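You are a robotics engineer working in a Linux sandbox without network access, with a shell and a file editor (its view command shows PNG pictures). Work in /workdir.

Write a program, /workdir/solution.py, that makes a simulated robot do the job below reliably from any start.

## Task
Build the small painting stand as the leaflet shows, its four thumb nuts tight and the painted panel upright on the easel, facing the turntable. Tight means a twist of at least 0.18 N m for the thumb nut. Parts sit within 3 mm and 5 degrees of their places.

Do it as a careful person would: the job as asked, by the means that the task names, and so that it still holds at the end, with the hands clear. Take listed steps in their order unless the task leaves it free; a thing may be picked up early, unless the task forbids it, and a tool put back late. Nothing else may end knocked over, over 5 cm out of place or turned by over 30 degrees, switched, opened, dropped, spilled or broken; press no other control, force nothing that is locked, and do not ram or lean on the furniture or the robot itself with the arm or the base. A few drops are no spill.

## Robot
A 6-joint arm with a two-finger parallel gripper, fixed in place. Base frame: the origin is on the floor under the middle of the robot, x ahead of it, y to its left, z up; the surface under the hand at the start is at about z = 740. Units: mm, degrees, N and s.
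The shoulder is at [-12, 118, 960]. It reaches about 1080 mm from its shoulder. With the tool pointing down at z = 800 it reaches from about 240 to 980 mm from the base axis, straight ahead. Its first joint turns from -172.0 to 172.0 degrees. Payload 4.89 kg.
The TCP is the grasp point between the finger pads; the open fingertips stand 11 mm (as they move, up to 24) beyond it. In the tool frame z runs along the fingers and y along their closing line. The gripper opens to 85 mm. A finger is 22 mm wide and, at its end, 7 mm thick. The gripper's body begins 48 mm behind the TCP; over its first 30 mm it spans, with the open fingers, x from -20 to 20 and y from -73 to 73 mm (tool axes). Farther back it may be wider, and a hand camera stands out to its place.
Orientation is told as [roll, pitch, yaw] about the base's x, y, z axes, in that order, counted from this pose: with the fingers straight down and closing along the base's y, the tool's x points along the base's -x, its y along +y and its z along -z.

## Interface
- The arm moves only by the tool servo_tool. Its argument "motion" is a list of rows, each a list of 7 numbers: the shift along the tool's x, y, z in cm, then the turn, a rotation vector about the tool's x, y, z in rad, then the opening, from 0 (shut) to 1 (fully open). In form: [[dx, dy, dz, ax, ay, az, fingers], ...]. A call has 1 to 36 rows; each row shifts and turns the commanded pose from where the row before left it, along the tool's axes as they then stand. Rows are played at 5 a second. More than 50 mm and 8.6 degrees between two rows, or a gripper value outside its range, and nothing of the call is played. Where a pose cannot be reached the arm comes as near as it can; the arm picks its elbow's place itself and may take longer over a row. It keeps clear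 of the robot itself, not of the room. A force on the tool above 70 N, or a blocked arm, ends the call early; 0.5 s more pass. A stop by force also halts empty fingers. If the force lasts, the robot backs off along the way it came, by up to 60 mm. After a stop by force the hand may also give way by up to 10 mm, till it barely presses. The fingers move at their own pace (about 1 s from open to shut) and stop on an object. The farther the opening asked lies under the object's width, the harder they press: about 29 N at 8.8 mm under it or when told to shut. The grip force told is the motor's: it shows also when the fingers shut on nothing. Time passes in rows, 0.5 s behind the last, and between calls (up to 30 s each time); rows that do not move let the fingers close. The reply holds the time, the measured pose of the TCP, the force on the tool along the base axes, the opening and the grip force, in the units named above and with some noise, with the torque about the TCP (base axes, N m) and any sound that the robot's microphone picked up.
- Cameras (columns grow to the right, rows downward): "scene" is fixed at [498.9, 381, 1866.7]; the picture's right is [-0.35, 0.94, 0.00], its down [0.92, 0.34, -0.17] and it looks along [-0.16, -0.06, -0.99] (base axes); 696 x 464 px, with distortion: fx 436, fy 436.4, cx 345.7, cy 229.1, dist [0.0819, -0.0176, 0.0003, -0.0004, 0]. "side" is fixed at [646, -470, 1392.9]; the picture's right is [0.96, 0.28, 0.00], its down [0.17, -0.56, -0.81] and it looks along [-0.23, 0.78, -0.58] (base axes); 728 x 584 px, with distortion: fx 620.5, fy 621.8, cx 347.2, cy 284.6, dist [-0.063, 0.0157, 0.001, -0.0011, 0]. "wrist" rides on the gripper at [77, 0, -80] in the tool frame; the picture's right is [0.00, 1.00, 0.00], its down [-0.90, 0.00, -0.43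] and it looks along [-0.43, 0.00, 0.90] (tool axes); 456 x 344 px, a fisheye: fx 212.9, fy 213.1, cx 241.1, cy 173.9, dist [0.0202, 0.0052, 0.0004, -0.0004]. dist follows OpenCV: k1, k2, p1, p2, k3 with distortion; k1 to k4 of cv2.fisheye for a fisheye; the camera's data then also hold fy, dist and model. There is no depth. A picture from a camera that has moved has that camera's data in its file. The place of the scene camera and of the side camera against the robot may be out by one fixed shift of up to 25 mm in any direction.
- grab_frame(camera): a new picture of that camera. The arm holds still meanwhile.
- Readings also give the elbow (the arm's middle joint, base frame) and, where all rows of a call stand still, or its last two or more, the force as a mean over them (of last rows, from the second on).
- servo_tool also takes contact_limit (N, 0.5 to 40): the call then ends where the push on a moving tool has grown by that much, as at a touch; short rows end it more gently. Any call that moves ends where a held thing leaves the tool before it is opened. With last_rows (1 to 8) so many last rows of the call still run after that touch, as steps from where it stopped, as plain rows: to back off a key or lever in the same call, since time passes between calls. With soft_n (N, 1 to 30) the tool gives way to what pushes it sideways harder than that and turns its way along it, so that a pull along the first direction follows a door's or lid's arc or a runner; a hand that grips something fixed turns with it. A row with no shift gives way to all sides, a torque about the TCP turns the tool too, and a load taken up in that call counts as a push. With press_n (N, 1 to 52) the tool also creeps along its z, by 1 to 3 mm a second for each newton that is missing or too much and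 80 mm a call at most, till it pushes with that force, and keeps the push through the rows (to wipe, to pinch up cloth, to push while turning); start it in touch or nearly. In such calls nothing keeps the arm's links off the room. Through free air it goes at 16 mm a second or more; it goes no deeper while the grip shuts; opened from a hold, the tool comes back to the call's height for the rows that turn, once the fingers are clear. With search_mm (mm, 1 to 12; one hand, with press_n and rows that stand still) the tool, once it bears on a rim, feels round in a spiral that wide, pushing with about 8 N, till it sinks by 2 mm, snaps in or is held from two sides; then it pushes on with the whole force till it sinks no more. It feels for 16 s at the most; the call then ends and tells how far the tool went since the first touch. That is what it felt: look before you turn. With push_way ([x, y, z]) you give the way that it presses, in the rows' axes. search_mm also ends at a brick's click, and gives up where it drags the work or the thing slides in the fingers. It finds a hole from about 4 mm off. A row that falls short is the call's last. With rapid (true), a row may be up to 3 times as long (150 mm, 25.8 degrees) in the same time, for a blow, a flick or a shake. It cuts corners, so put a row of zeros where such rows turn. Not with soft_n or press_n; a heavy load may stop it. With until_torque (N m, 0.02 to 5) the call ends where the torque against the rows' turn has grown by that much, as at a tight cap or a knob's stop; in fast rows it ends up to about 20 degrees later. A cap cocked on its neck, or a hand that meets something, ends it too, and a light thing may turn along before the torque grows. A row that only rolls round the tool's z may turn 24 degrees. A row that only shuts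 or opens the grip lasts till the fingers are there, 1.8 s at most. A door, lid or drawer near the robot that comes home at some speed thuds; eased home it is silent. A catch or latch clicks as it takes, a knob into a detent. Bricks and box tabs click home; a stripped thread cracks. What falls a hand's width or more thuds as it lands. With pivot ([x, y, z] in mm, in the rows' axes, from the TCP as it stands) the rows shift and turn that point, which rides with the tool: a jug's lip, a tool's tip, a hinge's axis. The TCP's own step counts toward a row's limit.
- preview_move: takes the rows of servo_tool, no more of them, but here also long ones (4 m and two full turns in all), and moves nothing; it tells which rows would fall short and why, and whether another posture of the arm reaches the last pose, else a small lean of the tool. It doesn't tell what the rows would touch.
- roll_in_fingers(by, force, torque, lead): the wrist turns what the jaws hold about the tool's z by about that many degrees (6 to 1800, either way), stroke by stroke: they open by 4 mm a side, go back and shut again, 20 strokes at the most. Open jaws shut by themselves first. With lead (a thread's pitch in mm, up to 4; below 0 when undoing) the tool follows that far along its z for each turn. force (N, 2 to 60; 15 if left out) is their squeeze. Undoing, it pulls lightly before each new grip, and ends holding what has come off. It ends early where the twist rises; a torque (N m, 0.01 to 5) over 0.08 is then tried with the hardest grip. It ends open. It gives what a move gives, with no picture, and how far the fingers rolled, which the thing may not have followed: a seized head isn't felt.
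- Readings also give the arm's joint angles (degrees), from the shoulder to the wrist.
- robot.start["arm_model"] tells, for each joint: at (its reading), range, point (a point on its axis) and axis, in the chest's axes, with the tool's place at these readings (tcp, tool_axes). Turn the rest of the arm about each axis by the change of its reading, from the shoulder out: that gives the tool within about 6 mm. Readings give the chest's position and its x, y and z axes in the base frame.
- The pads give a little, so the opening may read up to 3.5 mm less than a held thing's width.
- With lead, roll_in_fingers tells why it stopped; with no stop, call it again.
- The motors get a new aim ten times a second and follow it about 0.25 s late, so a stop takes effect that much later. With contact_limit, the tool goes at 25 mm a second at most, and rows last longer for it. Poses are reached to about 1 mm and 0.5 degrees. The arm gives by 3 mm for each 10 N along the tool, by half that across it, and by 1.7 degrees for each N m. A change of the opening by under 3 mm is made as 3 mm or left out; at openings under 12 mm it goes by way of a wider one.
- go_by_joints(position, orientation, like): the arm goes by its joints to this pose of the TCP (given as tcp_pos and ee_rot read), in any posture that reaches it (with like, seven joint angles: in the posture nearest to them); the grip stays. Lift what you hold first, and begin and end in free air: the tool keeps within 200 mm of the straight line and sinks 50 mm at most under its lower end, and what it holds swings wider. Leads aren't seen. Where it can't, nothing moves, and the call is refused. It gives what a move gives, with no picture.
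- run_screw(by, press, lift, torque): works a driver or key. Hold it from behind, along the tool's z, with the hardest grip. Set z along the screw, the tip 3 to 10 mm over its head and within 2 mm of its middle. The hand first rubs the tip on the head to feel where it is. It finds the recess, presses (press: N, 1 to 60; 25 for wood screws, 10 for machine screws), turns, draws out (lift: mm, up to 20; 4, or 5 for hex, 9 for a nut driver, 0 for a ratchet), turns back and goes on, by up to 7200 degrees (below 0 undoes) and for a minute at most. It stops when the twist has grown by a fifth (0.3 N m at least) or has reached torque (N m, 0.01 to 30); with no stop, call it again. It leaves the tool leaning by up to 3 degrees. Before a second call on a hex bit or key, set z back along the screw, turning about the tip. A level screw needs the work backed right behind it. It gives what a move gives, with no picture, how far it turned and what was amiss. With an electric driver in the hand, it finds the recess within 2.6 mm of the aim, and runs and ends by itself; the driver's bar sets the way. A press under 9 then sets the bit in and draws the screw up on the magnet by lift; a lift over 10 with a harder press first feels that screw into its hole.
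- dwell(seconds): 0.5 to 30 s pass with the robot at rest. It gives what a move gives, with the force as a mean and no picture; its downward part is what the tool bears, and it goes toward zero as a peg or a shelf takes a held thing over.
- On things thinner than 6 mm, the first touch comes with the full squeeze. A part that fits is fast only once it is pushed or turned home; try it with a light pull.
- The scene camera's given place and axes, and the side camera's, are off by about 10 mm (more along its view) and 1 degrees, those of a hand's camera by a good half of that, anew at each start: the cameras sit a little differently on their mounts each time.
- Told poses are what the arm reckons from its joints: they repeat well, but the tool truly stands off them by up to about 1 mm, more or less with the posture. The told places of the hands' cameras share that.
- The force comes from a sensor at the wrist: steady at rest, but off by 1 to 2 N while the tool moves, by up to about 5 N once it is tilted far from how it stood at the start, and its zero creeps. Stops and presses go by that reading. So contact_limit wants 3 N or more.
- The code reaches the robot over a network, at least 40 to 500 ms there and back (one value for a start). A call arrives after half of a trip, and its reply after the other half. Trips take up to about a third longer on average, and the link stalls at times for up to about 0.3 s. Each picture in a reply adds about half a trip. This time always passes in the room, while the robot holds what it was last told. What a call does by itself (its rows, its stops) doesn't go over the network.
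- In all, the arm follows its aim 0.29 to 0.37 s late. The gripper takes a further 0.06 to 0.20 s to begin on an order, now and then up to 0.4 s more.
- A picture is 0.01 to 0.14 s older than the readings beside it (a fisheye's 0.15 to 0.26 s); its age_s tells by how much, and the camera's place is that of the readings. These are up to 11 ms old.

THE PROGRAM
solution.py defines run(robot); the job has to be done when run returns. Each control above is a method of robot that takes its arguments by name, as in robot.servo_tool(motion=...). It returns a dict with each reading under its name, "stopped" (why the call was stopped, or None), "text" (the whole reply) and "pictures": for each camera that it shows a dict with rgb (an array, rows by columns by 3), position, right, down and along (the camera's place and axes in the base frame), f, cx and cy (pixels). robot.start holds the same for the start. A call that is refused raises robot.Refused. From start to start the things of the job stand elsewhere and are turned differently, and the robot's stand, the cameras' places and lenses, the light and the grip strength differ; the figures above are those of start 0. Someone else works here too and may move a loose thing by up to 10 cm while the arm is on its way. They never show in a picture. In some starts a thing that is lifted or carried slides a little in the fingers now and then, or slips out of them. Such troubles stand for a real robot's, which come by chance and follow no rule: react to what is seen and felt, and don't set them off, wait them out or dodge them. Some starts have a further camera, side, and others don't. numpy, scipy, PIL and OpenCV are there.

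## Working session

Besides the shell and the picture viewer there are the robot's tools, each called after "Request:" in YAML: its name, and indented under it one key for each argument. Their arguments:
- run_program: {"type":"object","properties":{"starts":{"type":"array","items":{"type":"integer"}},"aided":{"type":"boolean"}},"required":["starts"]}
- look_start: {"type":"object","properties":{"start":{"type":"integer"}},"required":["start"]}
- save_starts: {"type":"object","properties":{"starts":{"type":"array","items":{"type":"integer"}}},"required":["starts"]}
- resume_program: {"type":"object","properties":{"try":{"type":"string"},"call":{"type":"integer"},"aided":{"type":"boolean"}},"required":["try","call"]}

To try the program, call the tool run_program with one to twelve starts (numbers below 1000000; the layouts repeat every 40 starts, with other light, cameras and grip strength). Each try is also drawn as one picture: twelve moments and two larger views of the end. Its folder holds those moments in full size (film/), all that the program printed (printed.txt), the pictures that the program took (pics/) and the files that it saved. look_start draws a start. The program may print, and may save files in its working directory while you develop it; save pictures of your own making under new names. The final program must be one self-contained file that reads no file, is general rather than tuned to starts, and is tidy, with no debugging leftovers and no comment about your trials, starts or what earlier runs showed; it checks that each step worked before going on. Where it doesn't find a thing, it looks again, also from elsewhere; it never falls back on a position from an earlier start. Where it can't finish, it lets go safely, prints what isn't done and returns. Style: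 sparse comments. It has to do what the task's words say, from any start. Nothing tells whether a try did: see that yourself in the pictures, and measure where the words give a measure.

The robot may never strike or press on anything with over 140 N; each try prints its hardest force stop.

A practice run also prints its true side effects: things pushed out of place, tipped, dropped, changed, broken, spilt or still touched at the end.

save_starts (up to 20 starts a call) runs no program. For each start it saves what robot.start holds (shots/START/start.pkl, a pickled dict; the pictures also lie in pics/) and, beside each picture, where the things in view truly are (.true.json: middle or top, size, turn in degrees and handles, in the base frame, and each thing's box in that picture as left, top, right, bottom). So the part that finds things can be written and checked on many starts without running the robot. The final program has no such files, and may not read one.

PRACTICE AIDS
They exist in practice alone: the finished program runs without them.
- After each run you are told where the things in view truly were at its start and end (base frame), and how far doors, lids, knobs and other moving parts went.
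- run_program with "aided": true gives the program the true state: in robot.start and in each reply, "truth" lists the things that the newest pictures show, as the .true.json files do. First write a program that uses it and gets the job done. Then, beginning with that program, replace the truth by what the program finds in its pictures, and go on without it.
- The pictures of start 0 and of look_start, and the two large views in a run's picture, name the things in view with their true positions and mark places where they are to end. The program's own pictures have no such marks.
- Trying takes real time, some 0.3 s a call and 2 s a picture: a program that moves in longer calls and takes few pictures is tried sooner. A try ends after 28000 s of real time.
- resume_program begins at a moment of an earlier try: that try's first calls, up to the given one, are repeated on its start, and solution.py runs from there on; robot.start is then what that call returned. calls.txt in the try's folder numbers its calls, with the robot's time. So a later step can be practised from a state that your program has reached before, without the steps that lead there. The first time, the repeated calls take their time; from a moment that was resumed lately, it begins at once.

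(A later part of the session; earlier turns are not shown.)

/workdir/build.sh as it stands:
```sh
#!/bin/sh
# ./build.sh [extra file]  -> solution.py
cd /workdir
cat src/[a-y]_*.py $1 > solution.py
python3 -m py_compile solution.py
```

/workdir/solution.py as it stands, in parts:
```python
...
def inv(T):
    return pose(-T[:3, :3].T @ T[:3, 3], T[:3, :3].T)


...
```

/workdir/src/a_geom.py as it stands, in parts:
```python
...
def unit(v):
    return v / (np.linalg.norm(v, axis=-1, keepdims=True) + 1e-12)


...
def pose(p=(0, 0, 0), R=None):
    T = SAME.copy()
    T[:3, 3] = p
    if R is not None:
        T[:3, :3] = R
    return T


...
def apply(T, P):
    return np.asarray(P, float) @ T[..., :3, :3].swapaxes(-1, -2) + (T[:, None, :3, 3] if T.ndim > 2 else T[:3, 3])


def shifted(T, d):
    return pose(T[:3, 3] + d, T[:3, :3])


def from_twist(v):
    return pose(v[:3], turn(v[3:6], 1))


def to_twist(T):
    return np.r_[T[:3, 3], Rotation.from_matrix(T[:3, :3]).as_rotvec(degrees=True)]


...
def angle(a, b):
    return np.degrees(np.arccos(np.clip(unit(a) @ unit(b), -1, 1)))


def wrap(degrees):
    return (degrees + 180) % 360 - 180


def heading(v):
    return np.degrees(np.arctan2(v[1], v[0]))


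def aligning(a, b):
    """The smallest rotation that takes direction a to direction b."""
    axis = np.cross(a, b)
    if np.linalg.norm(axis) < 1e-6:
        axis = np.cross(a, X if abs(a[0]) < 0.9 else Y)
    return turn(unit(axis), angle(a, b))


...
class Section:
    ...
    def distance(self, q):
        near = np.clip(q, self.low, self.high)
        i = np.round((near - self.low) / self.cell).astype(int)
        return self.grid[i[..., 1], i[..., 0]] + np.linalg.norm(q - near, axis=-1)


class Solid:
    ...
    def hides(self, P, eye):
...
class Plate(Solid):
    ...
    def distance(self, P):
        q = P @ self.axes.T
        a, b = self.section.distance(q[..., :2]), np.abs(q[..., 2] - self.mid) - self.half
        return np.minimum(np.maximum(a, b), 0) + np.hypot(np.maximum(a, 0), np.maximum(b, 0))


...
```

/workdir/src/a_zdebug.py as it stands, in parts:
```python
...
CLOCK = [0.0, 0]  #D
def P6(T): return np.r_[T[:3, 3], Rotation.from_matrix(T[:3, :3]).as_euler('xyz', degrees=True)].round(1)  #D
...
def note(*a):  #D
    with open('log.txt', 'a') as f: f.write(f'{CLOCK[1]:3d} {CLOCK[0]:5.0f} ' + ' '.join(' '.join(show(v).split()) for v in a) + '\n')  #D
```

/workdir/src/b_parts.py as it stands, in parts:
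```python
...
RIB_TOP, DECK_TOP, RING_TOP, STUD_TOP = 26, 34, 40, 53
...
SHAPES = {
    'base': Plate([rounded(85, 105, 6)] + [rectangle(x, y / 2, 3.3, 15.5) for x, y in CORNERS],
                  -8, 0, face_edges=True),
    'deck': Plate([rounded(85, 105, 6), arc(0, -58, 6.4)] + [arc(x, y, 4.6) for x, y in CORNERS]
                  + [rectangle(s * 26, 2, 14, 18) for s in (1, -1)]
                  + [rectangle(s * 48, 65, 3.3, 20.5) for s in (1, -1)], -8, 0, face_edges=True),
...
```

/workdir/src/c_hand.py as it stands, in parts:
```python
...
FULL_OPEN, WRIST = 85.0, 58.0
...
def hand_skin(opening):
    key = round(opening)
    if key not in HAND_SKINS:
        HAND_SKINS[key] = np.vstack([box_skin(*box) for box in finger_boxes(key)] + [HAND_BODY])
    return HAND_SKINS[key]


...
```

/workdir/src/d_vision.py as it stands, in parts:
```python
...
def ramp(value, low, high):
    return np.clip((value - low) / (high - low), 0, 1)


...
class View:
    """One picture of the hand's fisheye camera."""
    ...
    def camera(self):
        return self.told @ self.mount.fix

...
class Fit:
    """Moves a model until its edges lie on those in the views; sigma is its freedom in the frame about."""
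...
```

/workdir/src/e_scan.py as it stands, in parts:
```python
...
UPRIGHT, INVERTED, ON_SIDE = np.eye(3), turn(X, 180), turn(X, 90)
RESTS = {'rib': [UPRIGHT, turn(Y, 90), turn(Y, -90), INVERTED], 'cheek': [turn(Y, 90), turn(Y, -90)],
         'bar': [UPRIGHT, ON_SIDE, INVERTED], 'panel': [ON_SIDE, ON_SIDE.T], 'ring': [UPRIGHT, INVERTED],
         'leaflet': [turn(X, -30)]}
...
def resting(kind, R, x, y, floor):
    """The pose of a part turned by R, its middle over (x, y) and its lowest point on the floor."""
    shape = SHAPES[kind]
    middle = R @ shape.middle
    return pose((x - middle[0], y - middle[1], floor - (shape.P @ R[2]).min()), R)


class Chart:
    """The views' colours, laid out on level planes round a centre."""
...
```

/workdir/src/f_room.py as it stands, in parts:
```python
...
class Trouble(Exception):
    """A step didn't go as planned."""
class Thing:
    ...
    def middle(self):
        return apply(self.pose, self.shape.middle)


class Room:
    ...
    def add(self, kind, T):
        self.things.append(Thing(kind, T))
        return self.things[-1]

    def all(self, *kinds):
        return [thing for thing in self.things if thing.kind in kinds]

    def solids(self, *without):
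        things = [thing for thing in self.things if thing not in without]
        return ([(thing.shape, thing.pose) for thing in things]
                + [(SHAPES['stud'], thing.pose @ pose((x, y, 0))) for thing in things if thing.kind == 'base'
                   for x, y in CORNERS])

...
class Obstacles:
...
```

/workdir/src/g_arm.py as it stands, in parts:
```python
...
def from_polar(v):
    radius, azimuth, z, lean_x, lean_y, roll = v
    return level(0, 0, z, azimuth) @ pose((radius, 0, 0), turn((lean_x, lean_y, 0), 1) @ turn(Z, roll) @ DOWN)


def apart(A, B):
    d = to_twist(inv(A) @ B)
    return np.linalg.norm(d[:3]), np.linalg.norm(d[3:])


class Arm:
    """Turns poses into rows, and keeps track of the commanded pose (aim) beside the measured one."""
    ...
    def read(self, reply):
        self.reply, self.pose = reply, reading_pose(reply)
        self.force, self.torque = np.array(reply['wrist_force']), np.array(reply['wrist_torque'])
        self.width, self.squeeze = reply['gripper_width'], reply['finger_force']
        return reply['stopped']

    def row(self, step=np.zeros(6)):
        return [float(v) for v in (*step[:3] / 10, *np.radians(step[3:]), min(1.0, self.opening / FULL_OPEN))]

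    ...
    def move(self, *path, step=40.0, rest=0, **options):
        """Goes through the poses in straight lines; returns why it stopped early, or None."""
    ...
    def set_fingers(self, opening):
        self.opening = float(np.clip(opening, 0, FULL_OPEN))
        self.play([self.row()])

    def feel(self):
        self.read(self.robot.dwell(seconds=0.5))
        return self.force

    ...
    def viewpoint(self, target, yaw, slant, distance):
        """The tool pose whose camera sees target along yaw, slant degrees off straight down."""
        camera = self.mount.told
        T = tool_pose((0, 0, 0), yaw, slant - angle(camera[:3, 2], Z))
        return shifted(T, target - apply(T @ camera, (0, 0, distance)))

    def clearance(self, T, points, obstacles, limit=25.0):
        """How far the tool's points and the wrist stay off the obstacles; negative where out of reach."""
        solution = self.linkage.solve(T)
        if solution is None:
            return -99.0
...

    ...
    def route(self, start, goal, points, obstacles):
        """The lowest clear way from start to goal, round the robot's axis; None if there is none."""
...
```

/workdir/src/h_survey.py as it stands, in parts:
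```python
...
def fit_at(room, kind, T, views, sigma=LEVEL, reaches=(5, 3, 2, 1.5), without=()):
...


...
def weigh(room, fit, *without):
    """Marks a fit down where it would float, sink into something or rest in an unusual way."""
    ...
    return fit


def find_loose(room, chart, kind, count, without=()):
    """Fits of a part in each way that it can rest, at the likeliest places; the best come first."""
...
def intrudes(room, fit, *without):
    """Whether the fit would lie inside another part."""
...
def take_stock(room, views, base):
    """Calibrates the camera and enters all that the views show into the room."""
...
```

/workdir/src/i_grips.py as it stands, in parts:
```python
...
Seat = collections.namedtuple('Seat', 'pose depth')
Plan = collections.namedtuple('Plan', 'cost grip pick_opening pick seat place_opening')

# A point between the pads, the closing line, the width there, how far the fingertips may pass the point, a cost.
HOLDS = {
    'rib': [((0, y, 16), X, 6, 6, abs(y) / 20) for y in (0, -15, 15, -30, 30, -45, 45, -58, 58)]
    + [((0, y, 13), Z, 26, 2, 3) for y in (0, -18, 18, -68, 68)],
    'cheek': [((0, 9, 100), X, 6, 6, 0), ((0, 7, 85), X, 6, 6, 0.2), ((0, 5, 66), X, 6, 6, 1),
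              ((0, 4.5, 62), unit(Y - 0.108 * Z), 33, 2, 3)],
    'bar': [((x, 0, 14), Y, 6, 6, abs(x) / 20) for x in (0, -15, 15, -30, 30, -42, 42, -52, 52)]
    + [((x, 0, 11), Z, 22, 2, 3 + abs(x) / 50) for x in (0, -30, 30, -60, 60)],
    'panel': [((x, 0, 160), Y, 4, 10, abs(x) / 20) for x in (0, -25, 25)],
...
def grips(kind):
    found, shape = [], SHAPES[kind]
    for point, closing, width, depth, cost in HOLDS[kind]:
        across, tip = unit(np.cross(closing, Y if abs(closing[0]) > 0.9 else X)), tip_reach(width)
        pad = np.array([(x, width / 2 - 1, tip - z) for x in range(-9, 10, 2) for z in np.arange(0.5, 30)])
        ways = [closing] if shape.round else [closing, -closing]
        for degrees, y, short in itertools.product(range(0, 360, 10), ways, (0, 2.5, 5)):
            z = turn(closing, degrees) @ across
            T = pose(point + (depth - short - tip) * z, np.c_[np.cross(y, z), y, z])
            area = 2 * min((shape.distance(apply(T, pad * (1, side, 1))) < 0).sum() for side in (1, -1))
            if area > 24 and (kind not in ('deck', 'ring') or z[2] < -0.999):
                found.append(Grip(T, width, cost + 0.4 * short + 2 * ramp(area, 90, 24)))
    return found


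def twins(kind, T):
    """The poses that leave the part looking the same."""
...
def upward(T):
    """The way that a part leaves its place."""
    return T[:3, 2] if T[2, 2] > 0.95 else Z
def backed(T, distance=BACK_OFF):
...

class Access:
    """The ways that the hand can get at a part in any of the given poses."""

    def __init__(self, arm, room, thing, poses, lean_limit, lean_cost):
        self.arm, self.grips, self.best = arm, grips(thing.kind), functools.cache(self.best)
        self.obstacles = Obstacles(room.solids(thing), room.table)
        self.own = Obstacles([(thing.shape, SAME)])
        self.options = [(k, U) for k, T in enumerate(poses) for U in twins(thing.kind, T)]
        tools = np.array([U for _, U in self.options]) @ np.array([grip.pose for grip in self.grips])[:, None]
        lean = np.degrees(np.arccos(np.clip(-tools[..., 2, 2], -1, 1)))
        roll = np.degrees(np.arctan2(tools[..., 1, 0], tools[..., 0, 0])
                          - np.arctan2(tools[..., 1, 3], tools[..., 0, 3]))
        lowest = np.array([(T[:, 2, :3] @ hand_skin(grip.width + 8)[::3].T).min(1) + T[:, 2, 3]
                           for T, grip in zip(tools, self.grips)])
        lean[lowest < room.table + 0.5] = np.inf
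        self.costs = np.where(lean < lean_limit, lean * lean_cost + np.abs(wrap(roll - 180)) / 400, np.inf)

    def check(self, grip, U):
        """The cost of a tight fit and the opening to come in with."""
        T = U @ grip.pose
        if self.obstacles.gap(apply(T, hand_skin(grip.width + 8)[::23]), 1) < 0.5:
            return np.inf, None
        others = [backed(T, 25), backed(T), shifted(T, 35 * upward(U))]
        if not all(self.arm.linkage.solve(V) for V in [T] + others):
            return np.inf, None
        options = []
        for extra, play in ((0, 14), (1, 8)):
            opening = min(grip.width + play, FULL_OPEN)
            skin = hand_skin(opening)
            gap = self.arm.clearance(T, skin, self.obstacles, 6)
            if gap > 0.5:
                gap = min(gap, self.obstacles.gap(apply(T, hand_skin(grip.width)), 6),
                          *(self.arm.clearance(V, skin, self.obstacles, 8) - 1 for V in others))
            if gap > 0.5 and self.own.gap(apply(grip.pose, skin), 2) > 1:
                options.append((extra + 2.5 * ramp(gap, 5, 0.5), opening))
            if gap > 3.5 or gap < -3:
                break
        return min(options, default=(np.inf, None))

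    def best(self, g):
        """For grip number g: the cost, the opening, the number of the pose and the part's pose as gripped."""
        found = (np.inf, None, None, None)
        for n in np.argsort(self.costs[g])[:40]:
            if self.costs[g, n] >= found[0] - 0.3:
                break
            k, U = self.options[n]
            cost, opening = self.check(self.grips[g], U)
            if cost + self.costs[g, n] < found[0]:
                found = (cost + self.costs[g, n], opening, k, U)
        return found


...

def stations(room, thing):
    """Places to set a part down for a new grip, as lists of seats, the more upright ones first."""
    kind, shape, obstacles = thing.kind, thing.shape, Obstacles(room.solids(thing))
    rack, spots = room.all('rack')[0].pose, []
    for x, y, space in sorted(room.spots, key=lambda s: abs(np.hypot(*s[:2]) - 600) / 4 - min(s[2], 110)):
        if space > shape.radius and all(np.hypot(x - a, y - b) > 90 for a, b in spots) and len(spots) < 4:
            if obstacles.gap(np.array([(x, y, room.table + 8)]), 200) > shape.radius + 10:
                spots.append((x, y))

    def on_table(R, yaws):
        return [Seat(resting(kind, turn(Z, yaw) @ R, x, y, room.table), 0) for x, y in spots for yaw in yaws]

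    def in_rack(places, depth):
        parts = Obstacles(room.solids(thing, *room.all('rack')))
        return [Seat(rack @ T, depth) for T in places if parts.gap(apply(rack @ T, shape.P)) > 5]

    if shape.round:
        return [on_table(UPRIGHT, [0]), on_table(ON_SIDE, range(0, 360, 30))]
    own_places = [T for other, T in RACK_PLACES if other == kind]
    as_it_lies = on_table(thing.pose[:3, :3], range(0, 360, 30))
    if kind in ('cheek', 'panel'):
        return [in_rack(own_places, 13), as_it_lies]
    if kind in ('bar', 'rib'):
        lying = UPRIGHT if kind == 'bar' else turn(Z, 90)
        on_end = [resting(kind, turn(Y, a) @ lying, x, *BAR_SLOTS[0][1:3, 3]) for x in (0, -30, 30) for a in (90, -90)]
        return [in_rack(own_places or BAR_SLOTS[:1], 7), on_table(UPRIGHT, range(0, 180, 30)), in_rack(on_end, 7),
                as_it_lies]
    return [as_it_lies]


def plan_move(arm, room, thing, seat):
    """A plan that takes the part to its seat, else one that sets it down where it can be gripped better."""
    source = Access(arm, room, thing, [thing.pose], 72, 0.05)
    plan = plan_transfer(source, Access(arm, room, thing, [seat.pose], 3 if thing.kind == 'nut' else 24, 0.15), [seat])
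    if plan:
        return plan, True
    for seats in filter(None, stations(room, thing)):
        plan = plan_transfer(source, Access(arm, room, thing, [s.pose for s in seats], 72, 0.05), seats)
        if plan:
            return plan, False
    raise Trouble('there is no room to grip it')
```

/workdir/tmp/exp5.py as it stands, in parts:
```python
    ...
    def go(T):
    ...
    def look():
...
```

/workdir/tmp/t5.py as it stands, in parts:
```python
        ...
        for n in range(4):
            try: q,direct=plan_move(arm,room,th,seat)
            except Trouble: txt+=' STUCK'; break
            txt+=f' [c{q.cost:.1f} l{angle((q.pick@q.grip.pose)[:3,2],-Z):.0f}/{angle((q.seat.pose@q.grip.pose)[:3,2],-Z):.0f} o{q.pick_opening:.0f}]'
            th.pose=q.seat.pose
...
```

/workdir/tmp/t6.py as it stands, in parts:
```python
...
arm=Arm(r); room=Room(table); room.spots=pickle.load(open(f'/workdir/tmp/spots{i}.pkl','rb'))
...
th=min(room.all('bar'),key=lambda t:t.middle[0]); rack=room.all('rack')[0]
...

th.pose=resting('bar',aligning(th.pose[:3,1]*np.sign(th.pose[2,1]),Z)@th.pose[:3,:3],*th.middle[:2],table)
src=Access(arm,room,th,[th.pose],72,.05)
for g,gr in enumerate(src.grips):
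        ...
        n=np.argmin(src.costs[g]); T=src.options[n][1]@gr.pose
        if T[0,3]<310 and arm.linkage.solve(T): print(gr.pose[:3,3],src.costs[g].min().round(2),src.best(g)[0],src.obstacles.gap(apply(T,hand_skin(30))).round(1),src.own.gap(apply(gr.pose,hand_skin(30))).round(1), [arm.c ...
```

```bash
cd /workdir && python3 - <<'EOF'
import sys; sys.path.insert(0,'tmp'); from ed import sub
f='i_grips.py'
sub(f,"((0, y, 13), Z, 26, 2, 3)","((0, y, 13), Z, 26, None, 3)")
sub(f,"unit(Y - 0.108 * Z), 33, 2, 3)","unit(Y - 0.108 * Z), 33, None, 3)")
sub(f,"((x, 0, 11), Z, 22, 2, 3 + abs(x) / 50)","((x, 0, 11), Z, 22, None, 3 + abs(x) / 50)")
sub(f,"""            T = pose(point + (depth - short - tip) * z, np.c_[np.cross(y, z), y, z])
""","""            T = pose(point + ((depth or 0) - short - tip) * z, np.c_[np.cross(y, z), y, z])
            if depth is None:
                down = shape.axes[2] * np.sign(shape.axes[2] @ z)
                T = shifted(T, down * (shape.half - 1 - (apply(T, hand_skin(width)) @ down).max()))
""")
sub(f,"ways, (0, 2.5, 5)):","ways, (0, 2.5, 5) if depth else (0,)):")
sub(f,"# A point between the pads, the closing line, the width there, how far the fingertips may pass the point, a cost.",
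"# A point between the pads, the closing line, the width there, how far the fingertips may pass the point\n# (None for a plate that lies flat and is taken by its edges) and a cost.")
EOF
timeout 500 python3 tmp/t5.py 8 21 | tr ';' '\n' | grep bar
```

```text
 bar [c11.5 l10/10 o36] [c7.5 l0/0 o36] [c7.5 l0/0 o36] [c7.5 l0/0 o36] 65s
 bar [c0.4 l2/0 o20] 0s
 bar [c13.1 l31/30 o14] [c2.1 l0/0 o20] 4s
 bar STUCK 1s
```

```bash
cd /workdir && cat > tmp/t7.py <<'EOF'
exec(open('/workdir/tmp/dev.py').read())
for g in grips('bar'):
    if g.width==22 and g.pose[1,2]>0 and g.pose[2,1]>0: print(apply(g.pose,(0,0,24)).round(1),round(angle(g.pose[:3,2],Y)),round(g.cost,1),end=' | ')
EOF
python3 tmp/t7.py
```

```text
[ 0.  2. 11.] 0 3.0 | [-0.   0.5 11. ] 10 3.6 | [-0.  -0.9 11. ] 20 4.3 | [-0.  -2.2 11. ] 30 4.6 | [-0.  -3.4 11. ] 40 4.6 | [-0.  -4.5 11. ] 50 4.6 | [-0. -6. 11.] 60 4.6 | [ 0.  -3.4 11. ] 40 4.6 | [ 0.  -2.2 11. ] 30 4.6 | [ 0.  -0.9 11. ] 20 4.3 | [ 0.   0.5 11. ] 10 3.6 | [-30.   2.  11.] 0 3.6 | [-30.    0.5  11. ] 10 4.2 | [-30.   -0.9  11. ] 20 4.9 | [-30.   -2.2  11. ] 30 5.2 | [-30.   -3.4  11. ] 40 5.2 | [-30.   -4.5  11. ] 50 5.2 | [-30.  -6.  11.] 60 5.2 | [-30.   -3.4  11. ] 40 5.2 | [-30.   -2.2  11. ] 30 5.2 | [-30.   -0.9  11. ] 20 4.9 | [-30.    0.5  11. ] 10 4.2 | [30.  2. 11.] 0 3.6 | [30.   0.5 11. ] 10 4.2 | [30.  -0.9 11. ] 20 4.9 | [30.  -2.2 11. ] 30 5.2 | [30.  -3.4 11. ] 40 5.2 | [30.  -4.5 11. ] 50 5.2 | [30. -6. 11.] 60 5.2 | [30.  -3.4 11. ] 40 5.2 | [30.  -2.2 11. ] 30 5.2 | [30.  -0.9 11. ] 20 4.9 | [30.   0.5 11. ] 10 4.2 | [-60.   2.  11.] 0 5.7 | [-60.    0.5  11. ] 10 6.0 | [-60.   -0.9  11. ] 20 6.1 | [-60.    0.5  11. ] 10 6.0 | [60.  2. 11.] 0 5.7 | [60.   0.5 11. ] 10 6.0 | [60.  -0.9 11. ] 20 6.1 | [60.   0.5 11. ] 10 6.0 | 
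```

```bash
cd /workdir && python3 - <<'EOF'
s=open('tmp/t6.py').read()
s=s[:s.index("src=Access")]+'''
th.pose=stations(room,th)[3][0].pose
src=Access(arm,room,th,[th.pose],72,.05)
seats=stations(room,th)[2]; print(len(seats),P6(inv(rack.pose)@seats[0].pose))
tg=Access(arm,room,th,[s.pose for s in seats],72,.05)
n=0
for g,gr in enumerate(src.grips):
    if gr.width==22 and np.isfinite(src.costs[g].min()+tg.costs[g].min()) and n<14:
        n+=1; k=np.argmin(tg.costs[g]); T=tg.options[k][1]@gr.pose
        print(gr.pose[:3,3],src.best(g)[0],tg.best(g)[0],P6(T),[round(arm.clearance(V,hand_skin(30),tg.obstacles),1) for V in (T,backed(T,25),backed(T))])
'''
open('tmp/t6.py','w').write(s)
EOF
python3 tmp/t6.py | head -30
```

```text
739.8434707427172 [ 327.7  168.8  742.2   88.4   -0.1 -133.6] [319.71 176.44 742.48] [ -85.3 -109.2  -15.    88.2   -0.2  -88.6] [ -96.33 -109.47  -14.66]
6 [-11.  42.  55.  -0.  90.   0.]
[  8.2  -23.44  11.  ] 3.27282243373966 inf [ 456.8  220.1  820.9 -179.4   70.1 -134.4] [-99.0, -99.0, -99.0]
[  8.2  -23.44  11.  ] 3.621622011109588 inf [ 490.   253.3  821.  -179.4  -69.9 -135.6] [np.float64(-2.0), np.float64(-2.0), np.float64(-13.5)]
[ 11.99 -23.02  11.  ] inf inf [ 457.1  220.4  824.7 -179.6   60.1 -134.6] [-99.0, -99.0, -99.0]
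[ 11.99 -23.02  11.  ] inf inf [ 489.6  253.   824.8 -179.6  -59.9 -135.4] [np.float64(-2.0), np.float64(-1.9), np.float64(-2.0)]
[ 15.41 -21.83  11.  ] inf inf [ 457.9  221.3  828.1 -179.7   50.1 -134.8] [-99.0, -99.0, -99.0]
[ 15.41 -21.83  11.  ] inf inf [ 488.8  252.1  828.2 -179.7  -49.9 -135.3] [np.float64(-2.0), np.float64(-2.0), np.float64(-2.0)]
[ 18.37 -19.93  11.  ] inf 2.063078480597682 [ 459.3  222.6  831.1 -179.7   40.1 -134.8] [25.0, 25.0, -99.0]
[ 20.77 -18.02  11.  ] inf 1.5549757225385294 [ 460.6  224.   833.5 -179.8   30.1 -134.9] [25.0, 25.0, 25.0]
[20.77 18.02 11.  ] inf 1.5549757225385281 [ 460.6  224.   833.5 -179.8   30.1 -134.9] [25.0, 25.0, 25.0]
[18.37 19.93 11.  ] inf 2.0630784805976825 [ 459.3  222.6  831.1 -179.7   40.1 -134.8] [25.0, 25.0, -99.0]
[15.41 21.83 11.  ] inf inf [ 488.8  252.1  828.2 -179.7  -49.9 -135.3] [np.float64(-2.0), np.float64(-2.0), np.float64(-2.0)]
[15.41 21.83 11.  ] inf inf [ 457.9  221.3  828.1 -179.7   50.1 -134.8] [-99.0, -99.0, -99.0]
[11.99 23.02 11.  ] inf inf [ 489.6  253.   824.8 -179.6  -59.9 -135.4] [np.float64(-2.0), np.float64(-1.9), np.float64(-2.0)]
[11.99 23.02 11.  ] inf inf [ 457.1  220.4  824.7 -179.6   60.1 -134.6] [-99.0, -99.0, -99.0]<sys>:0: UserWarning: Gimbal lock detected. Setting third angle to zero since it is not possible to uniquely determine all angles.
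```

```bash
cd /workdir && python3 - <<'EOF'
s=open('tmp/t6.py').read()
s=s.replace("th.pose=stations(room,th)[3][0].pose","th.pose=resting('bar',aligning(th.pose[:3,1]*np.sign(th.pose[2,1]),Z)@th.pose[:3,:3],*th.middle[:2],table)\nth.pose=stations(room,th)[3][0].pose; print(th.middle)")
s=s.replace("k=np.argmin(tg.costs[g]); T=tg.options[k][1]@gr.pose","k=np.argmin(src.costs[g]); T=src.options[k][1]@gr.pose").replace("hand_skin(30),tg.obstacles","hand_skin(30),src.obstacles")
open('tmp/t6.py','w').write(s)
EOF
python3 tmp/t6.py 2>/dev/null| head -30
```

```text
739.8434707427172 [ 327.7  168.8  742.2   88.4   -0.1 -133.6] [319.71 176.44 742.48] [ -85.3 -109.2  -15.    88.2   -0.2  -88.6] [ -96.33 -109.47  -14.66]
[723.81 351.71 742.84]
6 [-11.  42.  55.  -0.  90.   0.]
[  8.2  -23.44  11.  ] 3.2727920609981593 inf [ 729.5  357.6  766.3  180.   -20.  -133.6] [np.float64(1.5), np.float64(25.0), 25.0]
[  8.2  -23.44  11.  ] 3.621591480173677 inf [ 729.5  357.6  766.3 -180.    20.    46.4] [np.float64(1.5), np.float64(25.0), 25.0]
[ 11.99 -23.02  11.  ] inf inf [ 732.1  360.4  765.9  180.   -30.  -133.6] [np.float64(1.4), np.float64(15.8), -99.0]
[ 11.99 -23.02  11.  ] inf inf [ 732.1  360.4  765.9 -180.    30.    46.4] [np.float64(1.4), np.float64(15.8), -99.0]
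[ 15.41 -21.83  11.  ] inf inf [ 734.4  362.9  764.7  180.   -40.  -133.6] [-99.0, -99.0, -99.0]
[ 15.41 -21.83  11.  ] inf inf [ 734.4  362.9  764.7 -180.    40.    46.4] [-99.0, -99.0, -99.0]
[ 18.37 -19.93  11.  ] inf 2.063078480597682 [ 736.5  365.   762.8  180.   -50.  -133.6] [-99.0, -99.0, -99.0]
[ 20.77 -18.02  11.  ] inf 1.5549757225385294 [ 738.1  366.7  760.9  180.   -60.  -133.6] [-99.0, -99.0, -99.0]
[20.77 18.02 11.  ] inf 1.5549757225385281 [ 709.5  336.7  760.9 -180.   -60.    46.4] [np.float64(-37.4), np.float64(-23.8), np.float64(-4.7)]
[18.37 19.93 11.  ] inf 2.0630784805976825 [ 711.1  338.4  762.8 -180.   -50.    46.4] [np.float64(-32.9), np.float64(-12.5), np.float64(-2.0)]
[15.41 21.83 11.  ] inf inf [ 713.2  340.6  764.7  180.    40.  -133.6] [np.float64(-28.9), np.float64(-9.2), np.float64(-1.9)]
[15.41 21.83 11.  ] inf inf [ 713.2  340.6  764.7 -180.   -40.    46.4] [np.float64(-28.9), np.float64(-9.2), np.float64(-1.8)]
[11.99 23.02 11.  ] inf inf [ 715.5  343.   765.9  180.    30.  -133.6] [np.float64(-27.1), np.float64(-5.7), np.float64(-1.7)]
[11.99 23.02 11.  ] inf inf [ 715.5  343.   765.9 -180.   -30.    46.4] [np.float64(-27.1), np.float64(-5.7), np.float64(13.2)]
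```

```bash
cd /workdir && python3 - <<'EOF'
s=open('src/i_grips.py').read()
a=s.index("class Access"); b=s.index("def stations"); c=s.index("def plan_move")
acc='''class Access:
    """The ways that the hand can get at a part in any of the given seats."""

    def __init__(self, arm, room, thing, seats, lean_limit=72, lean_cost=0.05):
        self.arm, self.grips, self.check = arm, grips(thing.kind), functools.cache(self.check)
        self.obstacles = Obstacles(room.solids(thing), room.table)
        self.options = [(seat, U) for seat in seats for U in twins(thing.kind, seat.pose)]
        tools = np.array([U for _, U in self.options]) @ np.array([grip.pose for grip in self.grips])[:, None]
        lean = np.degrees(np.arccos(np.clip(-tools[..., 2, 2], -1, 1)))
        roll = np.degrees(np.arctan2(tools[..., 1, 0], tools[..., 0, 0])
                          - np.arctan2(tools[..., 1, 3], tools[..., 0, 3]))
        lowest = np.array([(T[:, 2, :3] @ hand_skin(grip.width + 8)[::3].T).min(1) + T[:, 2, 3]
                           for T, grip in zip(tools, self.grips)])
        self.costs = np.where((lean < lean_limit) & (lowest > room.table + 0.5),
                              lean * lean_cost + np.abs(wrap(roll - 180)) / 400, np.inf)

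    def check(self, g, n):
        """The cost of a tight fit and the opening to come in with."""
        grip, U = self.grips[g], self.options[n][1]
        T, found = U @ grip.pose, (np.inf, None)
        if self.obstacles.gap(apply(T, hand_skin(grip.width + 8)[::23]), 1) < 0.5:
            return found
        others = [backed(T), shifted(T, 35 * upward(U)), backed(T, 25)]
        if not all(self.arm.clearance(V, np.zeros((1, 3)), self.obstacles, 2) > -9 for V in others[:2] + [T]):
            return found
        for extra, play in ((0, 14), (1, 8)):
            opening = min(grip.width + play, FULL_OPEN)
            skin = hand_skin(opening)
            gap = self.arm.clearance(T, skin, self.obstacles, 6)
            if gap > 0.5:
                gap = min(gap, self.obstacles.gap(apply(T, hand_skin(grip.width)), 6),
                          *(self.arm.clearance(V, skin, self.obstacles, 8) - 1 for V in others))
            if gap > 0.5:
                found = min(found, (extra + 2.5 * ramp(gap, 5, 0.5), opening))
            if gap > 3.5 or gap < -3:
                break
        return found

    def best(self, g):
        """For grip number g: the cost, the opening and the number of the option."""
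        found = (np.inf, None, None)
        for n in np.argsort(self.costs[g])[:40]:
            if self.costs[g, n] >= found[0] - 0.3:
                break
            cost, opening = self.check(g, n)
            if cost + self.costs[g, n] < found[0]:
                found = (cost + self.costs[g, n], opening, n)
        return found

    def rule_out(self, seat):
        self.costs[:, [other is seat for other, _ in self.options]] = np.inf


def plan_transfer(source, target):
    """The cheapest way to take a part from where it lies to one of the target's seats, or None."""
    floor = source.costs.min(1) + target.costs.min(1) + [grip.cost for grip in source.grips]
    plan = None
    for g in np.argsort(floor):
        if floor[g] >= (plan.cost - 0.3 if plan else np.inf):
            break
        pick_cost, pick_opening, m = source.best(g)
        if pick_opening:
            place_cost, place_opening, n = target.best(g)
            cost = source.grips[g].cost + pick_cost + place_cost
            if place_opening and (not plan or cost < plan.cost):
                plan = Plan(cost, source.grips[g], source.options[m][1], pick_opening, *target.options[n],
                            place_opening)
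    return plan


'''
mv='''def plan_move(arm, room, thing, seat):
    """The first move of a chain that ends in the seat; on the way the part may be set down for a new grip."""
    ladder = [[seat]] + [seats for seats in stations(room, thing) if seats]

    @functools.cache
    def target(rung):
        if rung:
            return Access(arm, room, thing, ladder[rung])
        return Access(arm, room, thing, ladder[0], 3 if thing.kind == 'nut' else 24, 0.15)

    def first_move(start, rungs):
        source = Access(arm, room, thing, [start])
        for rung, _ in itertools.product(range(rungs), range(12)):
            plan = plan_transfer(source, target(rung))
            if plan and (rung == 0 or first_move(plan.seat, rung)):
                return plan
            if plan:
                target(rung).rule_out(plan.seat)
        return None

    return first_move(Seat(thing.pose, 0), len(ladder))
'''
s=s[:a]+acc+s[b:c]+mv
s=s.replace("'cost grip pick_opening pick seat place_opening'","'cost grip pick pick_opening seat place place_opening'")
s=s.replace("""            if area > 24 and (kind not in ('deck', 'ring') or z[2] < -0.999):""","""            free = area > 24 and shape.distance(apply(T, hand_skin(width + 8))).min() > 1
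            if free and (kind not in ('deck', 'ring') or z[2] < -0.999):""")
s=s.replace("    rack, spots = room.all('rack')[0].pose, []\n    for x, y, space in sorted(room.spots, key=lambda s: abs(np.hypot(*s[:2]) - 600) / 4 - min(s[2], 110)):\n        if space > shape.radius and all(np.hypot(x - a, y - b) > 90 for a, b in spots) and len(spots) < 4:",
"    rack, spots = room.all('rack')[0].pose, []\n    for x, y, space in sorted(room.spots, key=lambda s: abs(np.hypot(*s[:2]) - 600) / 4 - min(s[2], 110)):\n        if len(spots) < 4 and space > shape.radius and all(np.hypot(x - a, y - b) > 90 for a, b in spots):")
open('src/i_grips.py','w').write(s)
s=open('tmp/t5.py').read()
s=s.replace("""            try: q,direct=plan_move(arm,room,th,seat)
            except Trouble: txt+=' STUCK'; break""","""            q=plan_move(arm,room,th,seat)
            if not q: txt+=' STUCK'; break
            direct=q.seat is seat""").replace("q.seat.pose","q.place")
open('tmp/t5.py','w').write(s)
EOF
timeout 560 python3 tmp/t5.py 8 21 22 35 3 | tr ';' '\n' | grep -E "\] \[|STUCK| [0-9][0-9]s| [4-9]s"
```

```text
8 rib [c0.1 l0/0 o20] 5s
 bar [c11.6 l10/10 o36] [c11.7 l50/40 o36] [c7.5 l70/20 o20] 22s
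 bar [c13.1 l31/30 o14] [c2.1 l0/0 o20] 4s
 bar STUCK 1s
 nut [c2.2 l10/10 o40] [c0.6 l0/0 o40] 5s
 nut [c8.6 l30/30 o34] [c0.6 l0/0 o40] 4s
 cup [c2.3 l25/20 o64] [c4.5 l50/40 o64] [c0.0 l0/0 o64] 1s
 nut [c6.8 l56/30 o40] [c0.6 l0/0 o40] 6s
 nut [c7.4 l39/50 o40] [c0.6 l0/0 o40] 2s
 cup [c4.7 l19/70 o64] [c0.0 l0/0 o64] 0s
 dish [c0.2 l1/0 o66] [c4.5 l60/30 o66] [c1.1 l0/0 o66] 2s
 bar [c13.6 l40/40 o20] [c2.2 l0/0 o20] 4s
 dish [c6.1 l32/60 o66] [c1.1 l0/0 o66] 1s
```

```bash
cd /workdir && cat > src/k_work.py <<'EOF'


# ---------------------------------------------------------------- looking, picking and placing

SURE = 0.6


class Worker:
    def __init__(self, robot):
        self.arm = Arm(robot)
        self.room = Room(self.arm.pose[2, 3] - 300)
        self.held = self.hold = None

    def points(self, opening=None):
        skin = hand_skin(opening or self.arm.width)
        return np.vstack([skin, apply(self.hold, self.held.shape.P)]) if self.held else skin

    def obstacles(self):
        return Obstacles(self.room.solids(self.held), self.room.table)

    def travel(self, goal, opening=None, obstacles=None):
        arm = self.arm
        if opening and opening < arm.width - 2:
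            arm.set_fingers(opening)
        path = arm.route(arm.aim, goal, self.points(), obstacles or self.obstacles())
        if not path:
            raise Trouble('there is no clear way')
        if arm.move(*path, step=48, rest=2):
            raise Trouble('the hand met something on its way')
        if opening and opening > arm.width + 2:
            arm.set_fingers(opening)

    def sweep(self, azimuth, radius=640, height=310, roll=90):
        """Pictures of the whole work area, from above all that stands there."""
        views, above = [], Obstacles(self.room.solids(), self.room.table + 160)
        for offset in sorted(np.linspace(-41, 49, 8), reverse=heading(self.arm.aim[:3, 3]) >= azimuth - 10):
            self.travel(from_polar((radius, azimuth + offset, self.room.table + height, 0, 0, roll)), FULL_OPEN, above)
            views.append(self.arm.look())
        return views

    def survey(self):
        arm, room = self.arm, self.room
        azimuth, above = heading(arm.pose[:3, 3]), Obstacles([], room.table + 160)
        view = View(arm.reply['pictures']['wrist'], arm.mount, arm.width)
        for offset in (0, -30, 30, -60, 60, None):
            peaks = Chart([view], view.tool[:3, 3], 600, 4.0).peaks('base', UPRIGHT, room.table + 3, 3)
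            fits = [Fit('base', T, [view], (15, 15, 15, 1.5, 1.5, 5), (8, 5, 3, 2)) for _, T in peaks]
            fits = [fit for fit in fits if fit.edge * min(1, fit.count / 280) > 0.8]
            if fits:
                break
            if offset is None:
                raise Trouble('the base plate is not to be seen')
            self.travel(from_polar((640, azimuth + offset, room.table + 460, 0, 8, 0)), obstacles=above)
            view = arm.look()
        base = best(fits).pose
        azimuth = heading(base[:3, 3])
        views = self.sweep(azimuth)
        for yaw, slant in ((70, 55), (20, 5), (-50, 50), (-110, 10), (-170, 35)):
            T = arm.viewpoint(base[:3, 3], azimuth + yaw, slant, 280 / np.cos(np.radians(slant)))
            if arm.route(arm.aim, T, self.points(), above):
                self.travel(T, obstacles=above)
                views.append(arm.look())
        take_stock(room, views, base)

    def look_at(self, kind, T, earlier, *without):
        """A close picture of the part at T, from another side than the earlier ones."""
        arm, shape, obstacles = self.arm, SHAPES[kind], self.obstacles()
        target, P, options = apply(T, shape.middle), apply(T, shape.P[::len(shape.P) // 24]), []
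        for yaw, slant, far in itertools.product(range(0, 360, 30), (14, 28, 42), (1, 1.3, 1.7, 2.2)):
            U = arm.viewpoint(target, yaw, slant, far * (150 + shape.radius))
            eye = (U @ arm.mount.told)[:3, 3]
            parallax = min([angle(eye - target, view.camera[:3, 3] - target) for view in earlier], default=50)
            options.append((apart(arm.aim, U)[1] / 100 + 2 * far + 4 * ramp(parallax, 50, 10), U, eye))
        options.sort(key=lambda option: option[0])
        for allowed in (0.15, 0.5, 1):
            for _, U, eye in options:
                if arm.clearance(U, self.points(FULL_OPEN), obstacles) < 22:
                    continue
                hidden = np.any([other.hides(apply(inv(V), P), apply(inv(V), eye))
                                 for other, V in self.room.solids(*without)], axis=0)
                if hidden.mean() <= allowed and arm.route(arm.aim, U, self.points(), obstacles):
                    self.travel(U, FULL_OPEN)
                    return arm.look()
        raise Trouble('it cannot be seen from anywhere')

    def inspect(self, thing, guess):
        """Looks for the loose part near the guessed pose; true if it is found there."""
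        views = [self.look_at(thing.kind, guess, [], thing)]
        for _ in range(2):
            views.append(self.look_at(thing.kind, guess, views, thing))
            fit = identify(self.room, thing, guess, views)
            note('inspect', thing.kind, fit)  #D
            if fit and fit.score > SURE and np.linalg.norm(apply(fit.pose, thing.shape.middle)
                                                           - apply(guess, thing.shape.middle)) < 30:
                thing.pose = fit.pose
                return True
            if fit:
                guess, views = fit.pose, views[-1:]
        return False

    def pick(self, thing, plan):
        arm, grip = self.arm, plan.grip
        self.travel(backed(plan.pick @ grip.pose), plan.pick_opening)
        fit = Fit(thing.kind, plan.pick, [arm.look()], (1, 1, 0.5, 0.1, 0.1, 0.01 if thing.shape.round else 0.5),
                  others=self.room.solids(thing))
        note('pick', fit, plan.cost, inv(plan.pick) @ plan.pick @ grip.pose)  #D
        if fit.count > 20 and fit.score < 0.45:
            raise Trouble('it is no longer where it was')
        T = fit.pose @ grip.pose
        arm.move(backed(T, 30), contact_limit=10)
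        if arm.move(backed(T, 6), contact_limit=8) or arm.move(T, step=2, contact_limit=8, rest=1):
            note('touch', to_twist(inv(T) @ arm.pose), arm.force)  #D
            if apart(arm.pose, T)[0] > 3:
                arm.move(backed(T))
                raise Trouble('the fingers met something')
        arm.set_fingers(0)
        arm.play([arm.row()] * 2)
        note('grip', arm.width, arm.squeeze, arm.force, to_twist(inv(T) @ arm.pose))  #D
        if not -3.8 < arm.width - grip.width < 1.5:
            arm.set_fingers(max(plan.pick_opening, arm.width + 6))
            arm.move(backed(T))
            raise Trouble('the grip missed it')
        error = to_twist(inv(arm.pose) @ T) * (1, 0, 1, 0, 1, 0)
        self.held, self.hold = thing, from_twist(error) @ inv(grip.pose)
        arm.move(shifted(T, 15 * upward(plan.pick)), step=8)
        arm.move(shifted(T, 35 * upward(plan.pick)))

    def measure_hold(self, view):
        """Finds how the part really sits in the fingers."""
        thing, pads = self.held, view.tool @ pose((0, 0, 16))
        fit = Fit(thing.kind, view.tool @ self.hold, [view], (1.5, 0.5, 1, 0.3, 1.5, 0.4), about=pads)
        note('hold', fit)  #D
        self.hold = inv(view.tool) @ fit.pose

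    def follow_stand(self, views, kind):
        """Refits one of the stand's plates and moves all that is built along with it."""
        plate = self.room.all(kind)[0]
        others = self.room.solids(plate, self.held)
        if self.held:
            others.append((self.held.shape, views[0].tool @ self.hold))
        fit = Fit(kind, plate.pose, views, (2, 2, 0.7, 0.1, 0.1, 1), others=others)
        note('stand', kind, fit)  #D
        if fit.count > 60 and fit.edge > 0.6:
            change = fit.pose @ inv(plate.pose)
            for thing in self.room.things:
                if thing.seat or thing.kind == 'base':
                    thing.pose = change @ thing.pose
            return change
        return SAME

    def lower(self, place, depth):
        """Lets the held part down into its place, feeling for the opening where it meets a rim."""
        arm, up = self.arm, upward(place)
        T = place @ inv(self.hold)

        def short():
            return (arm.pose[:3, 3] - T[:3, 3]) @ up

        arm.move(shifted(T, (depth + 4) * up), contact_limit=8, rest=2)
        note('entry', short(), to_twist(inv(place) @ arm.pose @ self.hold), arm.force)  #D
        stopped = arm.move(shifted(T, -4 * up), step=1.5, contact_limit=6)
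        note('down', stopped, short(), to_twist(inv(place) @ arm.pose @ self.hold), arm.force, arm.torque)  #D
        for _ in range(2):
            if short() < 1.5:
                break
            arm.play([arm.row()] * 10, press_n=12, search_mm=3)
            arm.aim = arm.pose
            note('search', arm.reply['text'][:300], short(), to_twist(inv(place) @ arm.pose @ self.hold), arm.force)  #D
        return short() < 2

    def release(self, opening):
        arm, thing = self.arm, self.held
        thing.pose, self.held = arm.pose @ self.hold, None
        arm.set_fingers(opening)
        arm.move(backed(arm.aim), rest=2)
EOF
cat >> src/h_survey.py <<'EOF'


def settle(room, fit, views, *without):
    """Refits a part that stands nearly as it would on a level floor so that it does so exactly."""
    R, middle = fit.pose[:3, :3], apply(fit.pose, SHAPES[fit.kind].middle)
    for rest in RESTS.get(fit.kind, [UPRIGHT]):
        up = R @ rest[2]
        if SHAPES[fit.kind].round and abs(rest[2, 2]) < 0.1:
            up = unit(Z - R[:, 2] * R[2, 2])
        if angle(up, Z) < 5:
            T = pose(middle, aligning(up, Z) @ R) @ pose(-SHAPES[fit.kind].middle)
            return fit_at(room, fit.kind, T, views, (3, 3, 2, 0.01, 0.01, 3), (2, 1.5), without)
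    return fit


def identify(room, thing, guess, views):
    """The best fit of a loose part in close views, whichever way up it lies."""
    kind, shape = thing.kind, thing.shape
    fits = [fit_at(room, kind, guess, views, (5, 5, 3, 1, 1, 4), (7, 5, 3, 2, 1.5), [thing])]
    if shape.round or kind == 'bar' or fits[0].score < 0.7:
        chart = Chart(views, apply(guess, shape.middle), 130 + shape.radius, 2.0)
        fits += find_loose(room, chart, kind, 2, [thing])
    fits = sorted((fit for fit in fits if not intrudes(room, fit, thing)), key=lambda fit: -fit.score)
    fits = [fit_at(room, kind, fit.pose, views, (5, 5, 5, 15, 15, 8), (5, 3, 3, 2, 1.5), [thing]) for fit in fits[:4]]
    return best([weigh(room, settle(room, fit, views, thing), thing) for fit in fits if fit.count > 25])
EOF
cat > src/m_job.py <<'EOF'


# ---------------------------------------------------------------- the job

class Builder(Worker):
    def choose(self, kind):
        """Of the loose parts of a kind, the one with the most room above it."""
        def room_above(thing):
            return Obstacles(self.room.solids(thing)).gap(thing.middle[None] + (0, 0, 90), 90)

        return max((thing for thing in self.room.all(kind) if not thing.seat), key=room_above)

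    def seat(self, step):
        return Seat(self.room.all(step.support)[0].pose @ step.seat, step.depth)

    def fit_part(self, step):
        arm = self.arm
        thing = self.choose(step.kind)
        for _ in range(4):
            if not self.inspect(thing, thing.pose):
                raise Trouble('it is not to be found')
            seat = self.seat(step)
            plan = plan_move(arm, self.room, thing, seat)
            if not plan:
                raise Trouble('there is no room to grip it')
            self.pick(thing, plan)
            place, depth = plan.place, plan.seat.depth
            if step.kind == 'nut' and plan.seat is seat:
                place = shifted(place, (STUD_TOP - step.seat[2, 3]) * Z)
            self.travel(shifted(place, (depth + 15) * upward(place)) @ inv(self.hold))
            view = arm.look()
            self.measure_hold(view)
            if plan.seat is seat:
                place = self.follow_stand([view], 'deck' if self.room.all('deck')[0].seat else 'base') @ place
            if step.kind == 'nut' and plan.seat is seat:
                self.screw(place)
            elif not self.lower(place, depth):
                raise Trouble('it does not go in')
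            self.release(plan.place_opening)
            if plan.seat is seat:
                break
        view = arm.look()
        T = self.seat(step).pose
        fit = Fit(step.kind, T, [view], (2, 2, 1, 0.5, 0.5, 0.01 if thing.shape.round else 1), others=self.room.solids(thing))
        note('check', fit, inv(T) @ thing.pose)  #D
        thing.pose, thing.seat = T, step
        self.follow_stand([view], 'deck' if self.room.all('deck')[0].seat else 'base')
EOF
cat > tmp/harness.py <<'EOF'
import pickle,glob,os,traceback
def save(b,name):
    m=b.arm.mount
    pickle.dump(dict(things=[(t.kind,t.pose,[k for k,s in enumerate(STEPS) if s is t.seat]) for t in b.room.things],table=b.room.table,spots=b.room.spots,
      mount=(m.told,m.fix,m.doubt,m.gain),aim=b.arm.aim,opening=b.arm.opening,call=CLOCK[1],held=b.room.things.index(b.held) if b.held else None,hold=b.hold),open(name,'wb'))
def load(b,name):
    d=pickle.load(open(name,'rb')); m=b.arm.mount; m.told,m.fix,m.doubt,m.gain=d['mount']
    b.room.table,b.room.spots,b.arm.aim,b.arm.opening=d['table'],d['spots'],d['aim'],d['opening']
    for k,T,s in d['things']: b.room.add(k,T).seat=STEPS[s[0]] if s else None
    if d['held'] is not None: b.held,b.hold=b.room.things[d['held']],d['hold']
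    CLOCK[1]=d['call']
class Spy:
    def __init__(s,r): s.r=r; s.start=r.start
    def __getattr__(s,n):
        def f(**k):
            o=getattr(s.r,n)(**k); CLOCK[1]+=1; CLOCK[0]=o.get('time',CLOCK[0]); return o
        return f
def run(robot):
    b=Builder(Spy(robot))
    if FROM: load(b,f'/workdir/runs/{FROM[0]}/ck{FROM[1]}.pkl')
    else: b.survey(); save(b,'ck0.pkl'); note('CK',0)
    for k in range(FROM[1] if FROM else 0,UPTO):
        note('STEP',k,STEPS[k].kind)
        try: b.fit_part(STEPS[k])
        except Trouble as e: note('TROUBLE',e); print('trouble',k,e); break
        b.arm.feel(); save(b,f'ck{k+1}.pkl'); note('CK',k+1,'cpu',time.process_time())
EOF
cat > go.sh <<'EOF'
#!/bin/sh
# ./go.sh FROM UPTO [extra]
cd /workdir
( echo "FROM,UPTO=$1,$2"; cat tmp/harness.py $3 ) > tmp/h.py
./build.sh tmp/h.py
EOF
chmod +x go.sh; ./go.sh None 4
```

```text
(no output)
```

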